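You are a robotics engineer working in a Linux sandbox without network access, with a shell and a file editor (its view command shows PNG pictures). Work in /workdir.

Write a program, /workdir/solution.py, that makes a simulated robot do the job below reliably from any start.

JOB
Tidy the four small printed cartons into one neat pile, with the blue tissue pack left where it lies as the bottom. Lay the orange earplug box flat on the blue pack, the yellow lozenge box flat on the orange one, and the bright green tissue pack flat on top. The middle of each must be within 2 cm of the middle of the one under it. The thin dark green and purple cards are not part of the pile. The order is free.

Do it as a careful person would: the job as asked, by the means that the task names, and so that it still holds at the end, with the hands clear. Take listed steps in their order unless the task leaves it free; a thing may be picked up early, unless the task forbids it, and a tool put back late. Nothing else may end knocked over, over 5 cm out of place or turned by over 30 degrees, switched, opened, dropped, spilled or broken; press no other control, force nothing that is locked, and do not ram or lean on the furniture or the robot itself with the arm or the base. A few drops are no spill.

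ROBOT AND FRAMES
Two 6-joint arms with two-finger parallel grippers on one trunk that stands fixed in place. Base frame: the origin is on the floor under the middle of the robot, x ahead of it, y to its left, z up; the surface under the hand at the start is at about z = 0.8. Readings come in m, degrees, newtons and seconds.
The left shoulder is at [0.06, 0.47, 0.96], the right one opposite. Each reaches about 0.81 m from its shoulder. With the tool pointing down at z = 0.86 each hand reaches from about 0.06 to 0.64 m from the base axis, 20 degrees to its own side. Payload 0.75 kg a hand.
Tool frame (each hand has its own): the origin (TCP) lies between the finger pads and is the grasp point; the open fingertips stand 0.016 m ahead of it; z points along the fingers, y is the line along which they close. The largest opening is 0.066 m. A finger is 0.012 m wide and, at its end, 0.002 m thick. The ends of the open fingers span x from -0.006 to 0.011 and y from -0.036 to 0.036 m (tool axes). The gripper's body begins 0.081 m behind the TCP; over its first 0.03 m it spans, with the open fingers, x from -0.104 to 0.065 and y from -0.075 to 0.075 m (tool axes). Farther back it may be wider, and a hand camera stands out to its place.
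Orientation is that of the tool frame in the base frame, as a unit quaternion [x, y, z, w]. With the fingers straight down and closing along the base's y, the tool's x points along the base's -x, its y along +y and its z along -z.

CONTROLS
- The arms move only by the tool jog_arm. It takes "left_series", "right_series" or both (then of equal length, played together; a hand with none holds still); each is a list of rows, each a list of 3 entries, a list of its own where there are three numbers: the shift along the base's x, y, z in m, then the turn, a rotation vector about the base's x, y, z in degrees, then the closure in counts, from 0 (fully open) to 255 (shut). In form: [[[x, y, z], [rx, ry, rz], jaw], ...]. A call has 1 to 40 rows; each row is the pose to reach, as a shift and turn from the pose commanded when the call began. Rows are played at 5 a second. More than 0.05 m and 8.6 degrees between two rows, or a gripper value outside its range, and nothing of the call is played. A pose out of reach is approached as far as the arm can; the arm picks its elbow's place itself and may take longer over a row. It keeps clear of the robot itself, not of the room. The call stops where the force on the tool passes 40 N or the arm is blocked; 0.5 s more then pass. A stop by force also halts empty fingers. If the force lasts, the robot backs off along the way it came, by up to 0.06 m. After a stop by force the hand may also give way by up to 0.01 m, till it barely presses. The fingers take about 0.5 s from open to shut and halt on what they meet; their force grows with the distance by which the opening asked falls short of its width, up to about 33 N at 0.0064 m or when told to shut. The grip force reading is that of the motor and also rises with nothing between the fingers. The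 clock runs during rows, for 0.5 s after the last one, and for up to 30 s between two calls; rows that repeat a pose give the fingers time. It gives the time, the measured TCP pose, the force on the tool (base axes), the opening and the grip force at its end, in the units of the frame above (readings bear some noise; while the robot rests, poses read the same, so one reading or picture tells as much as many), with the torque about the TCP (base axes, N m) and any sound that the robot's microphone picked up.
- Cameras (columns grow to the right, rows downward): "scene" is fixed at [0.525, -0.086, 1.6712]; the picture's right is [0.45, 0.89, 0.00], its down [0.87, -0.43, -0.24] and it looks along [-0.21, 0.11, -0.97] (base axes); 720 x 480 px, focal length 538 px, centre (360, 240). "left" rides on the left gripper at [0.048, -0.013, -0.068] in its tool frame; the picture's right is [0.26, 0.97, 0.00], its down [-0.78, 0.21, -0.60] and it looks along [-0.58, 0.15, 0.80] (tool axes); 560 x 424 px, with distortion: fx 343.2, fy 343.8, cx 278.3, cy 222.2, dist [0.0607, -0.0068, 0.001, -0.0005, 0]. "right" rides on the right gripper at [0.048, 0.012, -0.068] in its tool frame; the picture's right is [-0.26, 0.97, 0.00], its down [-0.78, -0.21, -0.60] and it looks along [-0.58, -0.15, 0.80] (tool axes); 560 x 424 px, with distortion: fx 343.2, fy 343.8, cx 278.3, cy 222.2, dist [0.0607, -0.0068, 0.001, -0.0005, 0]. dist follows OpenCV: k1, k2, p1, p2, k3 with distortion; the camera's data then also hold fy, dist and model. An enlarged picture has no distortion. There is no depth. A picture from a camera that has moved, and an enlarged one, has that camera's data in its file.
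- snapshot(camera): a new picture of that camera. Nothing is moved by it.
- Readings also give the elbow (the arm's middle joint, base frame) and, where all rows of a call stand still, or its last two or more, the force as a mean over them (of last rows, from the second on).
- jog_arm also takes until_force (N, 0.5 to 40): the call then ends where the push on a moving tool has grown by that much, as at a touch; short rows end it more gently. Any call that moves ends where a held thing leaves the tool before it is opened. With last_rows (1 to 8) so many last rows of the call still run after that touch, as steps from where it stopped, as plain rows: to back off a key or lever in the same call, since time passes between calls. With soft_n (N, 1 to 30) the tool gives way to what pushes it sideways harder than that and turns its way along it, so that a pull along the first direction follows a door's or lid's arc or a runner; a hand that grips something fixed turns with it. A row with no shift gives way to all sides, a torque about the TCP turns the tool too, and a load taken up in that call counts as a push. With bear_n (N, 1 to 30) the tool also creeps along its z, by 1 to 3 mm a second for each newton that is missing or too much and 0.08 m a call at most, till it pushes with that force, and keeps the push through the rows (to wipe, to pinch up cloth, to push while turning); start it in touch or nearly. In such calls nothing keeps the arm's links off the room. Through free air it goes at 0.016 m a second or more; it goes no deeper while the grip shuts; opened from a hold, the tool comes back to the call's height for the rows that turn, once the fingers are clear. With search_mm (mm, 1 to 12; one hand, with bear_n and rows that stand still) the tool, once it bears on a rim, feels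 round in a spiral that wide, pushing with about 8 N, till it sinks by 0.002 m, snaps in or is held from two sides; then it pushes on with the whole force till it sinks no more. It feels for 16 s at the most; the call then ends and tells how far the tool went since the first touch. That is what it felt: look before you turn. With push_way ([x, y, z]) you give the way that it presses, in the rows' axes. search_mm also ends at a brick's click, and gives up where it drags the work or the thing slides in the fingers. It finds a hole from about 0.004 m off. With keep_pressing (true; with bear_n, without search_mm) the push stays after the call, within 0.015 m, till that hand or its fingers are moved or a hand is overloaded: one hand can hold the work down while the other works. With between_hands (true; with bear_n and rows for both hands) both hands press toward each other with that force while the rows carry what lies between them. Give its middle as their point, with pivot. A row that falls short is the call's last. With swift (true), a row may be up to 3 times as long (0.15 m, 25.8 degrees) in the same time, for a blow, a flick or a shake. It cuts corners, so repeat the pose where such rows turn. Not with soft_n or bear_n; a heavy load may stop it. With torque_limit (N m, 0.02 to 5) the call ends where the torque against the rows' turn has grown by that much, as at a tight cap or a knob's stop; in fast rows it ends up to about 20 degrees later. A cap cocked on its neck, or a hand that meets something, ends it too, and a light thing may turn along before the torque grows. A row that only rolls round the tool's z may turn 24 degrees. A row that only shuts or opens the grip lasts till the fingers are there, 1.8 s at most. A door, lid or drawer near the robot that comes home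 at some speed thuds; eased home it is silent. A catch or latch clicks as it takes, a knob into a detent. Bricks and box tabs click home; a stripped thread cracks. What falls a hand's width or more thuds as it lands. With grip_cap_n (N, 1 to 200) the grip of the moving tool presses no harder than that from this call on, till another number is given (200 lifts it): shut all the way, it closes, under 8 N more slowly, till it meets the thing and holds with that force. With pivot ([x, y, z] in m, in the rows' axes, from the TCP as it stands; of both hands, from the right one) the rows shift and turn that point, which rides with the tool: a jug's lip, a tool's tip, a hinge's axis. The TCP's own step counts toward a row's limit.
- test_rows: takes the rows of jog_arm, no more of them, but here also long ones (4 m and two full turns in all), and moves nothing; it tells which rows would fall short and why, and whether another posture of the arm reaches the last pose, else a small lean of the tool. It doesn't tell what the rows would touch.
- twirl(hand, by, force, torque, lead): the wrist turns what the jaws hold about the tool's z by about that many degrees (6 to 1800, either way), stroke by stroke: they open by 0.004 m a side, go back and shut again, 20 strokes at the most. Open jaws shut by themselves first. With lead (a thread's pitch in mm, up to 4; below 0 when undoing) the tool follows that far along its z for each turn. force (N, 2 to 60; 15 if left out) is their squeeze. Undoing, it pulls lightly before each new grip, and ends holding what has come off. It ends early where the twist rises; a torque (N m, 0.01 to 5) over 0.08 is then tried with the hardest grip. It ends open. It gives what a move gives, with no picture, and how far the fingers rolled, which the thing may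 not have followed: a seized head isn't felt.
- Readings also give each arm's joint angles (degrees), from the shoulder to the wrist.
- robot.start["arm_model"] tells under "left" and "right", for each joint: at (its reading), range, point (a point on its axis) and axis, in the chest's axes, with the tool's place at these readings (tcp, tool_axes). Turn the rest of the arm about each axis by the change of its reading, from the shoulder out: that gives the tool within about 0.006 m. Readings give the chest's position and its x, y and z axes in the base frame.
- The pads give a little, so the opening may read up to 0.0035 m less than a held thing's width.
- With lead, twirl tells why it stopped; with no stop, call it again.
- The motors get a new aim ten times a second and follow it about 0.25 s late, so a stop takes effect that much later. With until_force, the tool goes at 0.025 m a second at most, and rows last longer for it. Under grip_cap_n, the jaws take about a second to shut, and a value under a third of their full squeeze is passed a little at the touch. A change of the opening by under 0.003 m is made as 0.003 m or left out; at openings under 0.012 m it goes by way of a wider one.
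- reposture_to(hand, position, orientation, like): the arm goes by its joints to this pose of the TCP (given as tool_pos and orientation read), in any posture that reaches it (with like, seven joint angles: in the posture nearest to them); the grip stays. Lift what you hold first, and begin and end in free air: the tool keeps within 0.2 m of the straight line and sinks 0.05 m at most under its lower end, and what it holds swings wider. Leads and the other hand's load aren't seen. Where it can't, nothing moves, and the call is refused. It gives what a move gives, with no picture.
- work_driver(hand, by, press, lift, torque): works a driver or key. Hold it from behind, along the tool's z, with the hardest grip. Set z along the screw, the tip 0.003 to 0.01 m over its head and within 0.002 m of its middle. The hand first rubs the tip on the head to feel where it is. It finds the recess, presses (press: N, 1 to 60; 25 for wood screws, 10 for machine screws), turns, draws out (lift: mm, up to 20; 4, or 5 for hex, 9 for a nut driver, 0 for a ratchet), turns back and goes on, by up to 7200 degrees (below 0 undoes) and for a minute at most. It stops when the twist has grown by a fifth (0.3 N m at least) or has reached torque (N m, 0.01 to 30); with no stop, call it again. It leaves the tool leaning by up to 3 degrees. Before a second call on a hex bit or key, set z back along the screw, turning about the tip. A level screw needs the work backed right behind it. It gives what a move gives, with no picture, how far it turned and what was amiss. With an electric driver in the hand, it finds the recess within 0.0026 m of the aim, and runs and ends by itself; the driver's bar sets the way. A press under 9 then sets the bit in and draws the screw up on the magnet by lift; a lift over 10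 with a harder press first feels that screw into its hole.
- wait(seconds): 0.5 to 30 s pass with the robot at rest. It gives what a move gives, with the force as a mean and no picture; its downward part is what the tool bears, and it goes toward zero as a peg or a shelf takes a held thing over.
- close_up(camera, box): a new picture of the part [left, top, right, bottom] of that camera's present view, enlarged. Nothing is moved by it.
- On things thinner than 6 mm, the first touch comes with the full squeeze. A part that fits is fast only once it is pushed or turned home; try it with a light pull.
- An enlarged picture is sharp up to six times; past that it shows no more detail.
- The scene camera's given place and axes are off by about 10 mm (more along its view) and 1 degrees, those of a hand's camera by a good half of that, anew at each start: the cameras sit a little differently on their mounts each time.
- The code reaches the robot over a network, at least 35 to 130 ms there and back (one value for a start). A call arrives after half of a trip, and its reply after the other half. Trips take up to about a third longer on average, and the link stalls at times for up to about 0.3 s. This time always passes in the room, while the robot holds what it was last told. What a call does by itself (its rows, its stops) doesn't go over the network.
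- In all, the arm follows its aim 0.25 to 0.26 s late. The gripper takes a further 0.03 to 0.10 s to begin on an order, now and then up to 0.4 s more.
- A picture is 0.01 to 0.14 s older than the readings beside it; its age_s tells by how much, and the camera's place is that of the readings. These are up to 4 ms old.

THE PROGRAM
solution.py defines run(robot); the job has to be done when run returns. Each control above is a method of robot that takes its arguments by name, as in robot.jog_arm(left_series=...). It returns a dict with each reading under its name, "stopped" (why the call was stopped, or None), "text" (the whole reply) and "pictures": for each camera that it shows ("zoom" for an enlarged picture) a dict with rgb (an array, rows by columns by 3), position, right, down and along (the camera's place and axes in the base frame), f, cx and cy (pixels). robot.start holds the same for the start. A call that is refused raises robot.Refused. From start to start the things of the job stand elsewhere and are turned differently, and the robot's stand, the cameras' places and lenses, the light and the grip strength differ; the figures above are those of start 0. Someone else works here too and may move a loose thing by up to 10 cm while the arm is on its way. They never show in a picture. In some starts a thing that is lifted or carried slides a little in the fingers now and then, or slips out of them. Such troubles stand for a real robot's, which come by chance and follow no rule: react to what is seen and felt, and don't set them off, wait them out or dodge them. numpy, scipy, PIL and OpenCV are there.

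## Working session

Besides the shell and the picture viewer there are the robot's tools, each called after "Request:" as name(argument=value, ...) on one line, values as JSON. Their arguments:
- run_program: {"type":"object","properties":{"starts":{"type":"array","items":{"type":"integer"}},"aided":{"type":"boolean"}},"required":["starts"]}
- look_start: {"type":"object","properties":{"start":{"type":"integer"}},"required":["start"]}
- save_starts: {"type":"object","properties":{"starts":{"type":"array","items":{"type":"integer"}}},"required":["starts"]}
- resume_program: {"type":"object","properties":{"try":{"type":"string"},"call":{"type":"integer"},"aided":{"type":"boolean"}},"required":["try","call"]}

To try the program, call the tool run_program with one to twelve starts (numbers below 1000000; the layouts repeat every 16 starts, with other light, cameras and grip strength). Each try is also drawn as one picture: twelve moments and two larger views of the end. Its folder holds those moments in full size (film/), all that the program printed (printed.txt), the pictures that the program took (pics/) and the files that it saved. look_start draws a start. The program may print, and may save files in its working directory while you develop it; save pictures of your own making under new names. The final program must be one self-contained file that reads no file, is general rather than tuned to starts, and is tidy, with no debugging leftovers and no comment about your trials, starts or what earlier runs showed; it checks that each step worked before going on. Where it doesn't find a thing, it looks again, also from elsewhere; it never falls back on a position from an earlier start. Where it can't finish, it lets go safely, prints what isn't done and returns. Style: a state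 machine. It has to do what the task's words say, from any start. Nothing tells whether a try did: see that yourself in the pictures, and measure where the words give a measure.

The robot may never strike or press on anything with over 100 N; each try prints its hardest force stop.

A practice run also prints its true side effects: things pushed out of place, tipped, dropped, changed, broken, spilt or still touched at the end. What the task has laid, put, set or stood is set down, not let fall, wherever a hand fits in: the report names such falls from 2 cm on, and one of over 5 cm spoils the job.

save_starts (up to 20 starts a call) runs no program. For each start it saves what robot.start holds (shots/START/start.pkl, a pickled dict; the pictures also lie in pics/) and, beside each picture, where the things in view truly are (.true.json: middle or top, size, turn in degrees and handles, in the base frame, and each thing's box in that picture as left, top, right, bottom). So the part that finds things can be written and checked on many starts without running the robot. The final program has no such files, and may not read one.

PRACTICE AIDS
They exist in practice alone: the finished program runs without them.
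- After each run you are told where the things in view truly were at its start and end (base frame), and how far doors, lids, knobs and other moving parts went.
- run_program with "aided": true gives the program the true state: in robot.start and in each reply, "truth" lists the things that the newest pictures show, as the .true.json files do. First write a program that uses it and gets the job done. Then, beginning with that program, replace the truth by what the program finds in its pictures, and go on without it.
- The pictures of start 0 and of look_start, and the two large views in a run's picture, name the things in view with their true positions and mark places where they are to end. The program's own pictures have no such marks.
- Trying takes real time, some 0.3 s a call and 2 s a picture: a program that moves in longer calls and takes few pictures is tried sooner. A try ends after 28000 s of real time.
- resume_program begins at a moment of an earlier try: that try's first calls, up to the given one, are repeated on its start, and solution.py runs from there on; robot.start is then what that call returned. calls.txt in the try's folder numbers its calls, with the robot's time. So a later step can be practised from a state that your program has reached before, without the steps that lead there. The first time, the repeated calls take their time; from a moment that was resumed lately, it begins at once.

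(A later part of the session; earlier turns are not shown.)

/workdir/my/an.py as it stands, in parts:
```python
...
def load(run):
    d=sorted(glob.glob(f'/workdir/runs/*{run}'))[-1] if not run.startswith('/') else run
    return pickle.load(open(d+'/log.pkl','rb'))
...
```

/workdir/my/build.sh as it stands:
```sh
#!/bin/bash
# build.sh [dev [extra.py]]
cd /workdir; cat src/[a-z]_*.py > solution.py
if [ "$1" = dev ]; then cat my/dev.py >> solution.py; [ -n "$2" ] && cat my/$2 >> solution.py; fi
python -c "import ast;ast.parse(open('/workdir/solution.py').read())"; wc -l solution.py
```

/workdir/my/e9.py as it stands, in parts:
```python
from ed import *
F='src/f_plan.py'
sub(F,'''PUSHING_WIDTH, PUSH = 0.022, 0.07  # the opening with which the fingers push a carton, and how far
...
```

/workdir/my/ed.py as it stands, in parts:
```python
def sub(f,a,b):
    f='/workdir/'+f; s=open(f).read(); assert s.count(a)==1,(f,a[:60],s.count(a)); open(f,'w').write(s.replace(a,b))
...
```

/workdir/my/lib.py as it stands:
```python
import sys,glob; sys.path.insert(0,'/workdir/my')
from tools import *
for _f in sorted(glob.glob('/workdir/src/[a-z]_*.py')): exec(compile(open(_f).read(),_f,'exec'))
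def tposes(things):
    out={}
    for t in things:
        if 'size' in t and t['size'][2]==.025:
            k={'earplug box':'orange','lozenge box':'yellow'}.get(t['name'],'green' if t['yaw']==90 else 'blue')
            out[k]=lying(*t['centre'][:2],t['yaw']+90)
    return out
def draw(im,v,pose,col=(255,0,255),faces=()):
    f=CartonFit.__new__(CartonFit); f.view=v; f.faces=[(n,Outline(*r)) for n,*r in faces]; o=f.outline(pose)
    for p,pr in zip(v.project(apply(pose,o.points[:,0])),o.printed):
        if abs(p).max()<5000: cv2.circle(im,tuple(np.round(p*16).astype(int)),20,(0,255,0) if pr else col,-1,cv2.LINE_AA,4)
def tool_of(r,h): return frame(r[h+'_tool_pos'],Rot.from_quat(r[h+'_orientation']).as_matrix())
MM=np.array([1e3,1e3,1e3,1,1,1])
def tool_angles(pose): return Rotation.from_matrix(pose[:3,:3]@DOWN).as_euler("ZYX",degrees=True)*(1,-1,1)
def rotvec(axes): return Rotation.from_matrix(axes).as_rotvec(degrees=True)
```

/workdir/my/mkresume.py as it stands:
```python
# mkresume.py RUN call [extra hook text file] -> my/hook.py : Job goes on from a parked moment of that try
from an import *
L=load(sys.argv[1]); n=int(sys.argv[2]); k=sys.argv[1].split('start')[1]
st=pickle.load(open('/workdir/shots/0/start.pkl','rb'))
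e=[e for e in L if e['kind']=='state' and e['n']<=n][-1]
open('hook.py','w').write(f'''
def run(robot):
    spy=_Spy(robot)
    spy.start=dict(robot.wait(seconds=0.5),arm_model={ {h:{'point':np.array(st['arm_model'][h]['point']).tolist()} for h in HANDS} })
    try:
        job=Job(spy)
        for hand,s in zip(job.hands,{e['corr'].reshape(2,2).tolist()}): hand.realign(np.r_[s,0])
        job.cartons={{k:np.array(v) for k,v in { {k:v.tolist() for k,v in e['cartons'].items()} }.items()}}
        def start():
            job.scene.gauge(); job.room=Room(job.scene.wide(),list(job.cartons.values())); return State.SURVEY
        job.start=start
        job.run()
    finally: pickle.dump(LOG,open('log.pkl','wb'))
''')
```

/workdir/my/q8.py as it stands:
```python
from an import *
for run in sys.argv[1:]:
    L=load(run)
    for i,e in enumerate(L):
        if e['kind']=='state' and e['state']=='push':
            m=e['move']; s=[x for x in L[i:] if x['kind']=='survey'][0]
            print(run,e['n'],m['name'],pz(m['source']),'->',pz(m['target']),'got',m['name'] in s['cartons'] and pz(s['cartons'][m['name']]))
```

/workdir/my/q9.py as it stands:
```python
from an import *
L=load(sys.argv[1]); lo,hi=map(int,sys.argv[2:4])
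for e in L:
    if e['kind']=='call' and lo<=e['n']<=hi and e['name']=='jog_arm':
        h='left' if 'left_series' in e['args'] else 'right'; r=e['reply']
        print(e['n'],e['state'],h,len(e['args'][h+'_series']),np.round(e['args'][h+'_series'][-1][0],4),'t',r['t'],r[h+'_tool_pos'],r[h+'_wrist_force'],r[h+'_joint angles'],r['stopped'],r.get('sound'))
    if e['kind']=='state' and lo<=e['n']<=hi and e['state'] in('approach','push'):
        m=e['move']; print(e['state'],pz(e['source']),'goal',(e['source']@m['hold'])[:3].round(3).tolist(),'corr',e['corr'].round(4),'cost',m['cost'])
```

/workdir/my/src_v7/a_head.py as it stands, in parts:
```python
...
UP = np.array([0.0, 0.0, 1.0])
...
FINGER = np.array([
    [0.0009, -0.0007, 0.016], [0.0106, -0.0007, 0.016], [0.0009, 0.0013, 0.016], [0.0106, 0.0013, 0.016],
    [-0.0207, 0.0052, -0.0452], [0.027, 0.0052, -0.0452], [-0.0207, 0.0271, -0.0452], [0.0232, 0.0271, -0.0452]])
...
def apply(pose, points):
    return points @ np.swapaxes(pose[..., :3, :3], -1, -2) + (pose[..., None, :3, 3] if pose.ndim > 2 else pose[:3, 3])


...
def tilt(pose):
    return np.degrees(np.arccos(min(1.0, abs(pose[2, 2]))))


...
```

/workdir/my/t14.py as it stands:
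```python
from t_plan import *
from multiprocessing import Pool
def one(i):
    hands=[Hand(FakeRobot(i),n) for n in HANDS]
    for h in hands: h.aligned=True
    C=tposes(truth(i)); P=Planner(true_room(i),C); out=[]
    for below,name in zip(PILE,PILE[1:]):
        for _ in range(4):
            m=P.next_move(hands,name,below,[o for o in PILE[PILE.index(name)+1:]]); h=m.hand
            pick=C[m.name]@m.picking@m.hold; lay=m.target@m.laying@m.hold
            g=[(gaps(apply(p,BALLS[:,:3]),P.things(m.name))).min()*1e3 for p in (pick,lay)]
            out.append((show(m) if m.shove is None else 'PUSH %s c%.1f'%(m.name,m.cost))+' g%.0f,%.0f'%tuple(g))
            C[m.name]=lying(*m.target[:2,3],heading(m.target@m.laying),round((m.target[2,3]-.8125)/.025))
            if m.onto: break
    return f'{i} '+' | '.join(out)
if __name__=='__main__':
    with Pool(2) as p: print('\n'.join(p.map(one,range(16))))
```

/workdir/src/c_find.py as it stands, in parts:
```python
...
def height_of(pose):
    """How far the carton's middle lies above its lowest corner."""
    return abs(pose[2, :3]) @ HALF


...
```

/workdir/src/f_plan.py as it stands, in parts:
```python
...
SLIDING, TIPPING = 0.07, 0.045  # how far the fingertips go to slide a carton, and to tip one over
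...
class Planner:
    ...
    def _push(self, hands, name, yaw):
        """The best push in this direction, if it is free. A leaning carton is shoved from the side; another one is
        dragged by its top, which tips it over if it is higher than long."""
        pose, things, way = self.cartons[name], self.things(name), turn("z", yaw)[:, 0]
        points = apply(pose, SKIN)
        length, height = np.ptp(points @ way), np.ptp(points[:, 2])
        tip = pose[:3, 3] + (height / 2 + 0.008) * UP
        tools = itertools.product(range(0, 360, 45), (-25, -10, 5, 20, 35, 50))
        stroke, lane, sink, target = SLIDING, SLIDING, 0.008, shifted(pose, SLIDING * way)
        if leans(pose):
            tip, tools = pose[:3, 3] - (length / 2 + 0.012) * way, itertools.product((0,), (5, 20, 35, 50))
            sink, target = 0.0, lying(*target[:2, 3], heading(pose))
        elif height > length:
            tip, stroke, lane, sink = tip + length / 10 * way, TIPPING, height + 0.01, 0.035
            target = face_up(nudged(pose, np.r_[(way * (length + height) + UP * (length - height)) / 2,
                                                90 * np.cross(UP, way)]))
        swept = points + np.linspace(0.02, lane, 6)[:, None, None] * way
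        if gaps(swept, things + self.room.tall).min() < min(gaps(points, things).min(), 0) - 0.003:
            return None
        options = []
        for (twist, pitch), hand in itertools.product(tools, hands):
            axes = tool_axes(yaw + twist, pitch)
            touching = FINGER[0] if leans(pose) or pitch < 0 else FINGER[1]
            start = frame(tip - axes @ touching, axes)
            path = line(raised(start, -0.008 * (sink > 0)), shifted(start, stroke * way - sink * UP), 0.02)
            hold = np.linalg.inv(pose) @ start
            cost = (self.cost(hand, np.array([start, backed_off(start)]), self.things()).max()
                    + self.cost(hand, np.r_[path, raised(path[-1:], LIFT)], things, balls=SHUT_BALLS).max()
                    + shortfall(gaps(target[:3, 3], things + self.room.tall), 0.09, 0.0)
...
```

Request:
resume_program(try="026_start217", call=269, aided=true)

```text
start 217: the program ran to its end; ended at 620 s after 164 calls; force stops 0; side effects: none; picture: runs/030_start217/film.png
truly, at the start (base frame, m): earplug box middle [0.429, -0.111, 0.812], turned 90.0 degrees; tissue pack middle [0.481, 0.059, 0.812], turned 30.0 degrees; lozenge box middle [0.48, 0.205, 0.812], turned 90.0 degrees; tissue pack middle [0.292, 0.007, 0.812], turned 90.0 degrees; calculator minus key middle [0.323, 0.279, 0.824], slid to -0.0 (shut 0.0, open 0.002); calculator plus key middle [0.291, 0.279, 0.824], slid to -0.0 (shut 0.0, open 0.002); calculator times key middle [0.355, 0.279, 0.824], slid to -0.0 (shut 0.0, open 0.002); calculator divide key middle [0.387, 0.279, 0.824], slid to -0.0 (shut 0.0, open 0.002); calculator three key middle [0.323, 0.313, 0.824], slid to -0.0 (shut 0.0, open 0.002); calculator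 equals key middle [0.291, 0.313, 0.824], slid to -0.0 (shut 0.0, open 0.002); calculator six key middle [0.355, 0.313, 0.824], slid to -0.0 (shut 0.0, open 0.002); calculator nine key middle [0.387, 0.313, 0.824], slid to -0.0 (shut 0.0, open 0.002); calculator two key middle [0.323, 0.347, 0.824], slid to -0.0 (shut 0.0, open 0.002); calculator middle [0.37, 0.33, 0.811], turned -90.0 degrees; calculator zero key middle [0.291, 0.347, 0.824], slid to -0.0 (shut 0.0, open 0.002); calculator five key middle [0.355, 0.347, 0.824], slid to -0.0 (shut 0.0, open 0.002)
truly, at the end (base frame, m): earplug box middle [0.482, 0.054, 0.837], turned 28.0 degrees; tissue pack middle [0.479, 0.057, 0.812], turned 28.0 degrees; lozenge box middle [0.481, 0.054, 0.862], turned 27.0 degrees; tissue pack middle [0.482, 0.053, 0.887], turned 28.0 degrees; calculator plus key middle [0.29, 0.282, 0.824], slid to -0.0 (shut 0.0, open 0.002); calculator equals key middle [0.291, 0.316, 0.824], slid to -0.0 (shut 0.0, open 0.002); calculator zero key middle [0.291, 0.35, 0.824], slid to -0.0 (shut 0.0, open 0.002); calculator minus key middle [0.322, 0.282, 0.824], slid to -0.0 (shut 0.0, open 0.002); calculator three key middle [0.323, 0.316, 0.824], slid to -0.0 (shut 0.0, open 0.002); calculator two key middle [0.323, 0.35, 0.824], slid to -0.0 (shut 0.0, open 0.002); calculator times key middle [0.354, 0.282, 0.824], slid to -0.0 (shut 0.0, open 0.002); calculator six key middle [0.355, 0.316, 0.824], slid to -0.0 (shut 0.0, open 0.002); calculator middle [0.37, 0.333, 0.811], turned -90.0 degrees; calculator divide key middle [0.386, 0.282, 0.824], slid to -0.0 (shut 0.0, open 0.002); calculator nine key middle [0.387, 0.316, 0.824], slid to -0.0 (shut 0.0, open 0.002)
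truly, parts that move: calculator minus key slides from 0 (shut) to 2 (open) mm: -0 at the start, -0 to -0 on the way, -0 at the end; calculator plus key slides from 0 (shut) to 2 (open) mm: -0 at the start, -0 to -0 on the way, -0 at the end; calculator times key slides from 0 (shut) to 2 (open) mm: -0 at the start, -0 to -0 on the way, -0 at the end; calculator divide key slides from 0 (shut) to 2 (open) mm: -0 at the start, -0 to -0 on the way, -0 at the end; calculator three key slides from 0 (shut) to 2 (open) mm: -0 at the start, -0 to -0 on the way, -0 at the end; calculator equals key slides from 0 (shut) to 2 (open) mm: -0 at the start, -0 to -0 on the way, -0 at the end; calculator six key slides from 0 (shut) to 2 (open) mm: -0 at the start, -0 to -0 on the way, -0 at the end; calculator nine key slides from 0 (shut) to 2 (open) mm: -0 at the start, -0 to -0 on the way, -0 at the end
The pile is complete; its cartons lie 1, 1, 2 mm off each other's middles.
```

```bash
cd /workdir/my; python q8.py 030_start217; ./build.sh; timeout 560 python t14.py > /tmp/after3.txt 2>&1; diff /tmp/after2.txt /tmp/after3.txt && echo same; cd ..; grep -nE "pickle|open\(|truth|LOG|sabot|TODO|debug|import " solution.py; awk 'length>120' solution.py | wc -l; python -m pyflakes solution.py 2>&1 | head
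```

```text
030_start217 23 yellow (0.528 0.062 0.826 h116 t90.0) -> (0.562 0.079 0.813 h116 t0.0) got (0.526 0.061 0.826 h116 t90.0)
030_start217 46 yellow (0.526 0.061 0.826 h116 t90.0) -> (0.561 0.077 0.813 h116 t0.0) got (0.546 0.068 0.808 h119 t0.0)
030_start217 69 yellow (0.546 0.068 0.808 h119 t0.0) -> (0.513 0.130 0.808 h119 t0.0) got (0.510 0.125 0.813 h118 t0.0)
1622 solution.py
6c6
< 5 PUSH orange c0.8 g56,44 | o>b r p40 al-0 [y180 r0 s0] [y0 r-5 s0] c1.7 g23,7 | y>o l p40 al-0 [y180 r0 s0] [y180 r0 s0] c0.4 g24,8 | g>y r p50 al0 [y180 r0 s0] [y180 r0 s0] c1.5 g114,8
---
> 5 PUSH orange c0.6 g64,53 | o>b r p40 al-0 [y180 r0 s0] [y0 r-5 s0] c1.7 g23,7 | y>o l p40 al-0 [y180 r0 s0] [y180 r0 s0] c0.4 g24,8 | g>y r p50 al0 [y180 r0 s0] [y180 r0 s0] c1.5 g114,8
3:import itertools
4:from dataclasses import dataclass, fields
5:from enum import Enum, auto
7:import cv2
8:import numpy as np
9:from scipy.spatial.transform import Rotation
0
python3.13: No module named pyflakes
```

```bash
cd /workdir/my; python q9.py 030_start217 18 24 | cut -c1-230; python q9.py 030_start217 41 47 | cut -c1-230; python - <<'E'
from an import *
L=load('030_start217')
for e in L:
    if e['kind']=='call' and (20<=e['n']<=26 or 43<=e['n']<=48): print(e['n'],e['name'],[(t['name'][:4],t.get('centre'),t.get('tilt')) for t in e['truth'] if t['name'][:4] in('loze','earp')])
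E
sed -n 6p /tmp/after3.txt | cut -c1-80; python - <<'E'
import sys; sys.path.insert(0,'/workdir/my')
E
cat t14.py | head -30
```

```text
approach (0.530 0.061 0.826 h114 t89.3) goal [[-0.754, 0.36, 0.549, 0.531], [0.288, 0.933, -0.216, 0.064], [-0.59, -0.005, -0.807, 0.879]] corr [ 0.0039 -0.0041  0.0063 -0.0098] cost 0.387694820103238
19 push left 3 [0. 0. 0.] t 387.9 [0.5172, 0.071, 0.8997] [-7.3, 8.3, 1.4] [45.7, 34.5, 0.0, 77.7, -24.2, 36.5, 40.6] None None
20 push left 4 [ 0.01   -0.0033 -0.0205] t 389.3 [0.5249, 0.0691, 0.8764] [-14.3, 13.9, 1.7] [45.2, 37.9, 0.0, 75.9, -24.3, 35.4, 40.5] None None
21 push left 2 [ 0.002  -0.0014  0.0043] t 390.2 [0.5271, 0.0673, 0.8796] [-12.3, 12.2, 1.9] [45.2, 38.0, 0.0, 75.3, -24.0, 35.4, 39.8] None None
22 push left 32 [0.0411 0.0183 0.0005] t 397.2 [0.5677, 0.0858, 0.84] [-17.8, 13.3, 4.7] [40.6, 44.7, 0.0, 71.2, -21.9, 31.0, 35.1] None None
23 push left 5 [ 0.0008 -0.0002  0.0523] t 398.8 [0.5669, 0.0869, 0.8611] [-2.6, 2.0, -9.5] [40.5, 42.8, 0.0, 70.0, -19.8, 34.6, 32.5] None None
push (0.530 0.061 0.826 h114 t89.3) goal [[-0.754, 0.36, 0.549, 0.531], [0.288, 0.933, -0.216, 0.064], [-0.59, -0.005, -0.807, 0.879]] corr [ 0.0039 -0.0041  0.0063 -0.0098] cost 0.387694820103238
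24 release left 3 [0. 0. 0.] t 400.4 [0.5672, 0.0867, 0.8623] [-3.0, 1.5, -9.5] [40.5, 42.7, 0.0, 69.9, -19.5, 34.7, 32.0] None None
approach (0.528 0.060 0.826 h114 t89.2) goal [[-0.753, 0.362, 0.55, 0.529], [0.289, 0.932, -0.217, 0.062], [-0.592, -0.004, -0.806, 0.879]] corr [ 0.0039 -0.0041  0.0063 -0.0098] cost 0.9101109132545432
42 push left 3 [0. 0. 0.] t 436.0 [0.5144, 0.0702, 0.9004] [-10.1, 9.2, -0.3] [45.9, 34.3, 0.0, 77.7, -23.7, 36.9, 39.8] None None
43 push left 5 [ 0.0108 -0.0038 -0.0213] t 437.6 [0.5214, 0.066, 0.8796] [-14.4, 14.7, 2.2] [45.8, 37.5, 0.0, 76.3, -25.2, 35.3, 41.7] None None
44 push left 2 [ 0.0032  0.0003 -0.0009] t 438.6 [0.5257, 0.0674, 0.8791] [-15.6, 14.5, 1.6] [45.2, 37.8, 0.0, 75.7, -24.0, 35.2, 39.9] None None
45 push left 32 [0.0412 0.0182 0.0006] t 445.6 [0.5675, 0.0847, 0.8464] [-16.4, 13.1, 4.0] [40.6, 44.2, 0.0, 70.8, -21.1, 31.9, 34.2] None None
46 push left 5 [ 0.0008 -0.0002  0.054 ] t 447.1 [0.5664, 0.0863, 0.8694] [-2.7, 2.4, -9.5] [40.6, 42.1, 0.0, 69.6, -19.1, 35.6, 31.7] None None
push (0.528 0.060 0.826 h114 t89.2) goal [[-0.753, 0.362, 0.55, 0.529], [0.289, 0.932, -0.217, 0.062], [-0.592, -0.004, -0.806, 0.879]] corr [ 0.0039 -0.0041  0.0063 -0.0098] cost 0.9101109132545432
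47 release left 3 [0. 0. 0.] t 448.7 [0.5668, 0.0862, 0.8705] [-2.0, 1.8, -9.4] [40.6, 42.1, 0.0, 69.4, -18.9, 35.9, 31.6] None None
20 jog_arm [('earp', [0.481, 0.056, 0.837], 0), ('loze', [0.527, 0.072, 0.826], 90)]
21 jog_arm [('earp', [0.481, 0.056, 0.837], 0), ('loze', [0.527, 0.072, 0.826], 90)]
22 jog_arm [('earp', [0.481, 0.056, 0.837], 0), ('loze', [0.525, 0.07, 0.826], 90)]
23 jog_arm [('earp', [0.481, 0.056, 0.837], 0), ('loze', [0.525, 0.07, 0.826], 90)]
24 jog_arm [('earp', [0.481, 0.056, 0.837], 0), ('loze', [0.525, 0.07, 0.826], 90)]
25 jog_arm [('earp', [0.481, 0.056, 0.837], 0), ('loze', [0.525, 0.07, 0.826], 90)]
26 jog_arm [('earp', [0.481, 0.056, 0.837], 0), ('loze', [0.525, 0.07, 0.826], 90)]
43 jog_arm [('earp', [0.481, 0.056, 0.837], 0), ('loze', [0.525, 0.07, 0.826], 90)]
44 jog_arm [('earp', [0.481, 0.056, 0.837], 0), ('loze', [0.525, 0.07, 0.826], 90)]
45 jog_arm [('earp', [0.48, 0.056, 0.837], 0), ('loze', [0.533, 0.071, 0.827], 136)]
46 jog_arm []
47 jog_arm []
48 jog_arm []
5 PUSH orange c0.6 g64,53 | o>b r p40 al-0 [y180 r0 s0] [y0 r-5 s0] c1.7 g23,7 |
from t_plan import *
from multiprocessing import Pool
def one(i):
    hands=[Hand(FakeRobot(i),n) for n in HANDS]
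    for h in hands: h.aligned=True
    C=tposes(truth(i)); P=Planner(true_room(i),C); out=[]
    for below,name in zip(PILE,PILE[1:]):
        for _ in range(4):
            m=P.next_move(hands,name,below,[o for o in PILE[PILE.index(name)+1:]]); h=m.hand
            pick=C[m.name]@m.picking@m.hold; lay=m.target@m.laying@m.hold
            g=[(gaps(apply(p,BALLS[:,:3]),P.things(m.name))).min()*1e3 for p in (pick,lay)]
            out.append((show(m) if m.shove is None else 'PUSH %s c%.1f'%(m.name,m.cost))+' g%.0f,%.0f'%tuple(g))
            C[m.name]=lying(*m.target[:2,3],heading(m.target@m.laying),round((m.target[2,3]-.8125)/.025))
            if m.onto: break
    return f'{i} '+' | '.join(out)
if __name__=='__main__':
    with Pool(2) as p: print('\n'.join(p.map(one,range(16))))
```

```bash
cd /workdir/my; cat > q11.py <<'E'
from an import *
import os
for run in sorted(os.listdir('../runs')):
    if not os.path.exists(f'../runs/{run}/log.pkl') or run[:3]<'018': continue
    try: L=load(run)
    except Exception as x: continue
    last=None
    for i,e in enumerate(L):
        if e['kind']=='state' and e['state']=='push' and tilt(e['move']['source'])>80:
            m=e['move']; ss=[x for x in L[i:] if x['kind']=='survey']
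            if not ss: continue
            s=ss[0]; src=m['source']; way=src[:3,:3]@m['shove']; way/=np.linalg.norm(way); tool=src@m['hold']
            tips=apply(tool,FINGER[:2]*(1,0,1)); tip=tips[tips[:,2].argmin()]; side=np.cross(UP,way)
            sh=np.array([.06,.47*(1 if m['hand']=='left' else -1),0]); rad=(src[:3,3]-sh)*(1,1,0); rad/=np.linalg.norm(rad)
            got=s['cartons'].get(m['name'])
            line=f"{m['hand'][0]} h{2e3*height_of(src):.0f} lean along {np.degrees(np.arcsin(tool[:3,2]@way)):.0f} side {np.degrees(np.arcsin(tool[:3,2]@side)):.0f} y.way {tool[:3,1]@way:.1f} contact {1e3*(tip-src[:3,3])@way:.0f} radial {rad@way:.1f} -> "+('?' if got is None else 't%.0f along %.0f'%(tilt(got),1e3*(got-src)[:3,3]@way))
            if line[:45]!=last: print(run,e['n'],m['name'],line)
            last=line[:45]
E
timeout 500 python q11.py
```

```text
023_start210 84 orange r h52 lean along -0 side -20 y.way 1.0 contact 1 radial -0.6 -> t0 along -6
023_start210 206 yellow l h52 lean along 0 side 20 y.way -1.0 contact -1 radial -0.8 -> t0 along 16
023_start210 308 green r h52 lean along -14 side -14 y.way 0.7 contact 7 radial -0.4 -> t90 along 47
023_start210 329 green l h52 lean along 0 side 20 y.way -1.0 contact -1 radial -0.8 -> t90 along 30
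023_start210 371 green l h52 lean along -0 side -20 y.way 1.0 contact 1 radial 0.8 -> t90 along 46
023_start210 395 green l h52 lean along -0 side 20 y.way -1.0 contact -1 radial -0.8 -> t0 along 16
023_start211 215 yellow l h52 lean along -20 side 0 y.way -0.0 contact 9 radial -1.0 -> t90 along 71
023_start211 236 yellow l h52 lean along 0 side 20 y.way -1.0 contact -1 radial -0.2 -> t0 along 21
023_start218 90 orange r h52 lean along 0 side -20 y.way 1.0 contact 1 radial -0.9 -> t0 along 16
023_start219 81 orange l h52 lean along -0 side -20 y.way 1.0 contact 1 radial -0.8 -> t90 along 44
023_start219 103 orange l h52 lean along 0 side 20 y.way -1.0 contact -1 radial -0.8 -> t0 along -4
025_start1018 217 yellow l h52 lean along 24 side -24 y.way 0.7 contact -5 radial 0.4 -> t90 along 3
025_start1018 265 yellow l h52 lean along -24 side -24 y.way 0.7 contact 6 radial -0.9 -> t90 along 67
025_start1018 286 yellow l h52 lean along 24 side -24 y.way 0.7 contact -5 radial 0.5 -> t90 along 38
025_start1018 312 yellow l h52 lean along -24 side 24 y.way -0.7 contact 5 radial -0.6 -> t0 along 17
025_start210 88 orange r h52 lean along 0 side -20 y.way 1.0 contact 1 radial -0.6 -> t0 along 18
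025_start210 286 yellow l h52 lean along 0 side 20 y.way -1.0 contact -1 radial -0.8 -> t0 along 16
025_start217 297 yellow l h52 lean along -0 side -20 y.way 1.0 contact 1 radial 0.3 -> t0 along 12
025_start219 272 yellow l h52 lean along 14 side 14 y.way -0.7 contact -7 radial 0.9 -> t90 along 40
025_start219 296 yellow r h52 lean along -14 side 14 y.way -0.7 contact 6 radial -0.6 -> t0 along 17
026_start1018 254 yellow l h52 lean along -0 side 20 y.way -1.0 contact 6 radial -0.2 -> t0 along 24
026_start210 307 yellow r h52 lean along -0 side -20 y.way 1.0 contact 7 radial -0.3 -> t0 along 20
026_start217 287 yellow l h52 lean along 24 side -24 y.way 0.7 contact 1 radial 0.4 -> t90 along 0
026_start217 653 yellow l h52 lean along 17 side -17 y.way -0.7 contact -0 radial 0.4 -> t0 along 5
026_start221 90 orange r h52 lean along -24 side 24 y.way -0.7 contact 5 radial -0.7 -> t90 along 67
026_start221 112 orange r h52 lean along -14 side 14 y.way -0.7 contact 6 radial -0.7 -> t90 along 66
026_start221 135 orange r h52 lean along -20 side 0 y.way -0.0 contact 15 radial -0.8 -> t0 along 16
028_start217 23 yellow l h52 lean along 24 side -24 y.way 0.7 contact 7 radial 0.4 -> t90 along 0
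028_start217 70 yellow l h52 lean along 0 side -50 y.way 1.0 contact 7 radial 0.4 -> t90 along 0
028_start217 93 yellow l h52 lean along 17 side -17 y.way -0.7 contact 6 radial 0.4 -> t0 along 10
030_start217 23 yellow l h52 lean along 24 side -24 y.way 0.7 contact 3 radial 0.4 -> t90 along -3
```

```bash
cd /workdir/my; python - <<'E'
from ed import *
sub('src/f_plan.py','''        tools = itertools.product(range(0, 360, 45), (-25, -10, 5, 20, 35, 50))
''','''        twists, pitches = range(0, 360, 45), (-25, -10, 5, 20, 35, 50)
''')
sub('src/f_plan.py','''            tip, tools = pose[:3, 3] - (length / 2 + 0.012) * way, itertools.product((0,), (5, 20, 35, 50))
''','''            tip, twists, pitches = pose[:3, 3] - (length / 2 + 0.012) * way, (0,), (5, 20, 35, 50)
''')
sub('src/f_plan.py','''            tip, stroke, lane, sink = tip + length / 10 * way, TIPPING, height + 0.01, 0.035
''','''            tip, pitches = tip + length / 4 * way, (-25, -10, 5, 20)
            stroke, lane, sink = TIPPING, height + 0.01, 0.035
''')
sub('src/f_plan.py','''for (twist, pitch), hand in itertools.product(tools, hands):''','''for twist, pitch, hand in itertools.product(twists, pitches, hands):''')
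E
python mkresume.py 026_start217 269; ./build.sh dev hook.py; timeout 400 python t12.py 2>&1 | cut -c1-200
```

```text
1684 solution.py
020_start104 86 (0.594 -0.246 0.813 h5 t0.0) -> orange None right 0.8 [-0.007  0.07  -0.   ] [-40.  50.  -0.] (0.587 -0.177 0.813 h5 t0.0) 4.6s [np.float64(1.3), np.float64(0.8), np.float64(0.8), np.f
022_start210 73 (0.429 -0.019 0.826 h88 t90.0) -> orange None left 0.1 [-0.045  0.002 -0.   ] [-47.  20.   0.] (0.391 -0.017 0.813 h88 t0.0) 1.1s [np.float64(0.3), np.float64(0.1)]
022_start211 163 (0.393 -0.025 0.826 h113 t89.9) -> yellow None left 0.3 [-0.027  0.064  0.   ] [-67.  20.   0.] (0.366 0.039 0.826 h113 t89.9) 0.6s [np.float64(0.3), np.float64(0.3)]
022_start219 70 (0.465 0.141 0.825 h12 t34.2) -> orange None left 0.8 False [ 15.   5. -29.] (0.390 0.180 0.812 h0 t0.0) 0.6s [np.float64(0.9), np.float64(1.6), np.float64(0.7)]
022_start219 299 (0.470 0.030 0.826 h26 t90.0) -> green None left 0.2 [ 0.019 -0.041 -0.   ] [-64.  20.   0.] (0.486 -0.005 0.813 h26 t0.0) 1.6s [np.float64(0.3), np.float64(0.2), np.float64(0.2)]
022_start219 367 (0.437 0.083 0.876 h22 t90.0) -> yellow None left 0.8 [-0.017  0.042  0.   ] [-113.   20.    0.] (0.423 0.119 0.863 h22 t0.0) 2.6s [np.float64(0.4), np.float64(0.8), np.float64(0.3), 
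022_start221 317 (0.556 -0.028 0.826 h93 t90.0) -> green None right 1.3 [ 0.004 -0.07  -0.   ] [ 3. 35.  0.] (0.560 -0.098 0.826 h93 t90.0) 0.8s [np.float64(4.9), np.float64(1.3), np.float64(179.7)]
```

Request:
resume_program(try="026_start217", call=269, aided=true)

```text
start 217: the program ran to its end; ended at 616 s after 175 calls; force stops 0; side effects: none; picture: runs/031_start217/film.png
truly, at the start (base frame, m): earplug box middle [0.429, -0.111, 0.812], turned 90.0 degrees; tissue pack middle [0.481, 0.059, 0.812], turned 30.0 degrees; lozenge box middle [0.48, 0.205, 0.812], turned 90.0 degrees; tissue pack middle [0.292, 0.007, 0.812], turned 90.0 degrees; calculator minus key middle [0.323, 0.279, 0.824], slid to -0.0 (shut 0.0, open 0.002); calculator plus key middle [0.291, 0.279, 0.824], slid to -0.0 (shut 0.0, open 0.002); calculator times key middle [0.355, 0.279, 0.824], slid to -0.0 (shut 0.0, open 0.002); calculator divide key middle [0.387, 0.279, 0.824], slid to -0.0 (shut 0.0, open 0.002); calculator three key middle [0.323, 0.313, 0.824], slid to -0.0 (shut 0.0, open 0.002); calculator equals key middle [0.291, 0.313, 0.824], slid to -0.0 (shut 0.0, open 0.002); calculator six key middle [0.355, 0.313, 0.824], slid to -0.0 (shut 0.0, open 0.002); calculator nine key middle [0.387, 0.313, 0.824], slid to -0.0 (shut 0.0, open 0.002); calculator two key middle [0.323, 0.347, 0.824], slid to -0.0 (shut 0.0, open 0.002); calculator middle [0.37, 0.33, 0.811], turned -90.0 degrees; calculator zero key middle [0.291, 0.347, 0.824], slid to -0.0 (shut 0.0, open 0.002); calculator five key middle [0.355, 0.347, 0.824], slid to -0.0 (shut 0.0, open 0.002)
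truly, at the end (base frame, m): earplug box middle [0.478, 0.052, 0.837], turned 29.0 degrees; tissue pack middle [0.476, 0.056, 0.812], turned 28.0 degrees; lozenge box middle [0.475, 0.053, 0.862], turned 27.0 degrees; tissue pack middle [0.478, 0.053, 0.887], turned 28.0 degrees; calculator plus key middle [0.29, 0.282, 0.824], slid to -0.0 (shut 0.0, open 0.002); calculator equals key middle [0.291, 0.316, 0.824], slid to -0.0 (shut 0.0, open 0.002); calculator zero key middle [0.291, 0.35, 0.824], slid to -0.0 (shut 0.0, open 0.002); calculator minus key middle [0.322, 0.282, 0.824], slid to -0.0 (shut 0.0, open 0.002); calculator three key middle [0.323, 0.316, 0.824], slid to -0.0 (shut 0.0, open 0.002); calculator two key middle [0.323, 0.35, 0.824], slid to -0.0 (shut 0.0, open 0.002); calculator times key middle [0.354, 0.282, 0.824], slid to -0.0 (shut 0.0, open 0.002); calculator six key middle [0.355, 0.316, 0.824], slid to -0.0 (shut 0.0, open 0.002); calculator middle [0.37, 0.333, 0.811], turned -90.0 degrees; calculator divide key middle [0.386, 0.282, 0.824], slid to -0.0 (shut 0.0, open 0.002); calculator nine key middle [0.387, 0.316, 0.824], slid to -0.0 (shut 0.0, open 0.002)
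truly, parts that move: calculator minus key slides from 0 (shut) to 2 (open) mm: -0 at the start, -0 to -0 on the way, -0 at the end; calculator plus key slides from 0 (shut) to 2 (open) mm: -0 at the start, -0 to -0 on the way, -0 at the end; calculator times key slides from 0 (shut) to 2 (open) mm: -0 at the start, -0 to -0 on the way, -0 at the end; calculator divide key slides from 0 (shut) to 2 (open) mm: -0 at the start, -0 to -0 on the way, -0 at the end; calculator three key slides from 0 (shut) to 2 (open) mm: -0 at the start, -0 to -0 on the way, -0 at the end; calculator equals key slides from 0 (shut) to 2 (open) mm: -0 at the start, -0 to -0 on the way, -0 at the end; calculator six key slides from 0 (shut) to 2 (open) mm: -0 at the start, -0 to -0 on the way, -0 at the end; calculator nine key slides from 0 (shut) to 2 (open) mm: -0 at the start, -0 to -0 on the way, -0 at the end
CARRY: the left arm was stopped: stopped in row 5 (left hand): the held thing left the tool; the commanded pose is now the measured one
The pile is complete; its cartons lie 1, 1, 0 mm off each other's middles.
```

```bash
cd /workdir/my; python q8.py $(ls ../runs | tail -1)
```

```text
031_start217 22 yellow (0.528 0.062 0.826 h116 t90.0) -> (0.562 0.079 0.813 h116 t0.0) got (0.532 0.065 0.809 h118 t0.0)
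031_start217 49 yellow (0.532 0.065 0.809 h118 t0.0) -> (0.553 0.132 0.809 h118 t0.0) got (0.551 0.129 0.813 h119 t0.0)
```

```bash
cd /workdir/my; ./build.sh; cp -r ../src src_v8; cd ..; grep -cE "pickle|open\(|truth|LOG|_Spy" solution.py; awk 'length>120' solution.py | wc -l; tail -4 solution.py; md5sum solution.py
```

```text
1623 solution.py
0
0


def run(robot):
    Job(robot).run()
fecc580988d74e20659843ae9baa35ca  solution.py
```

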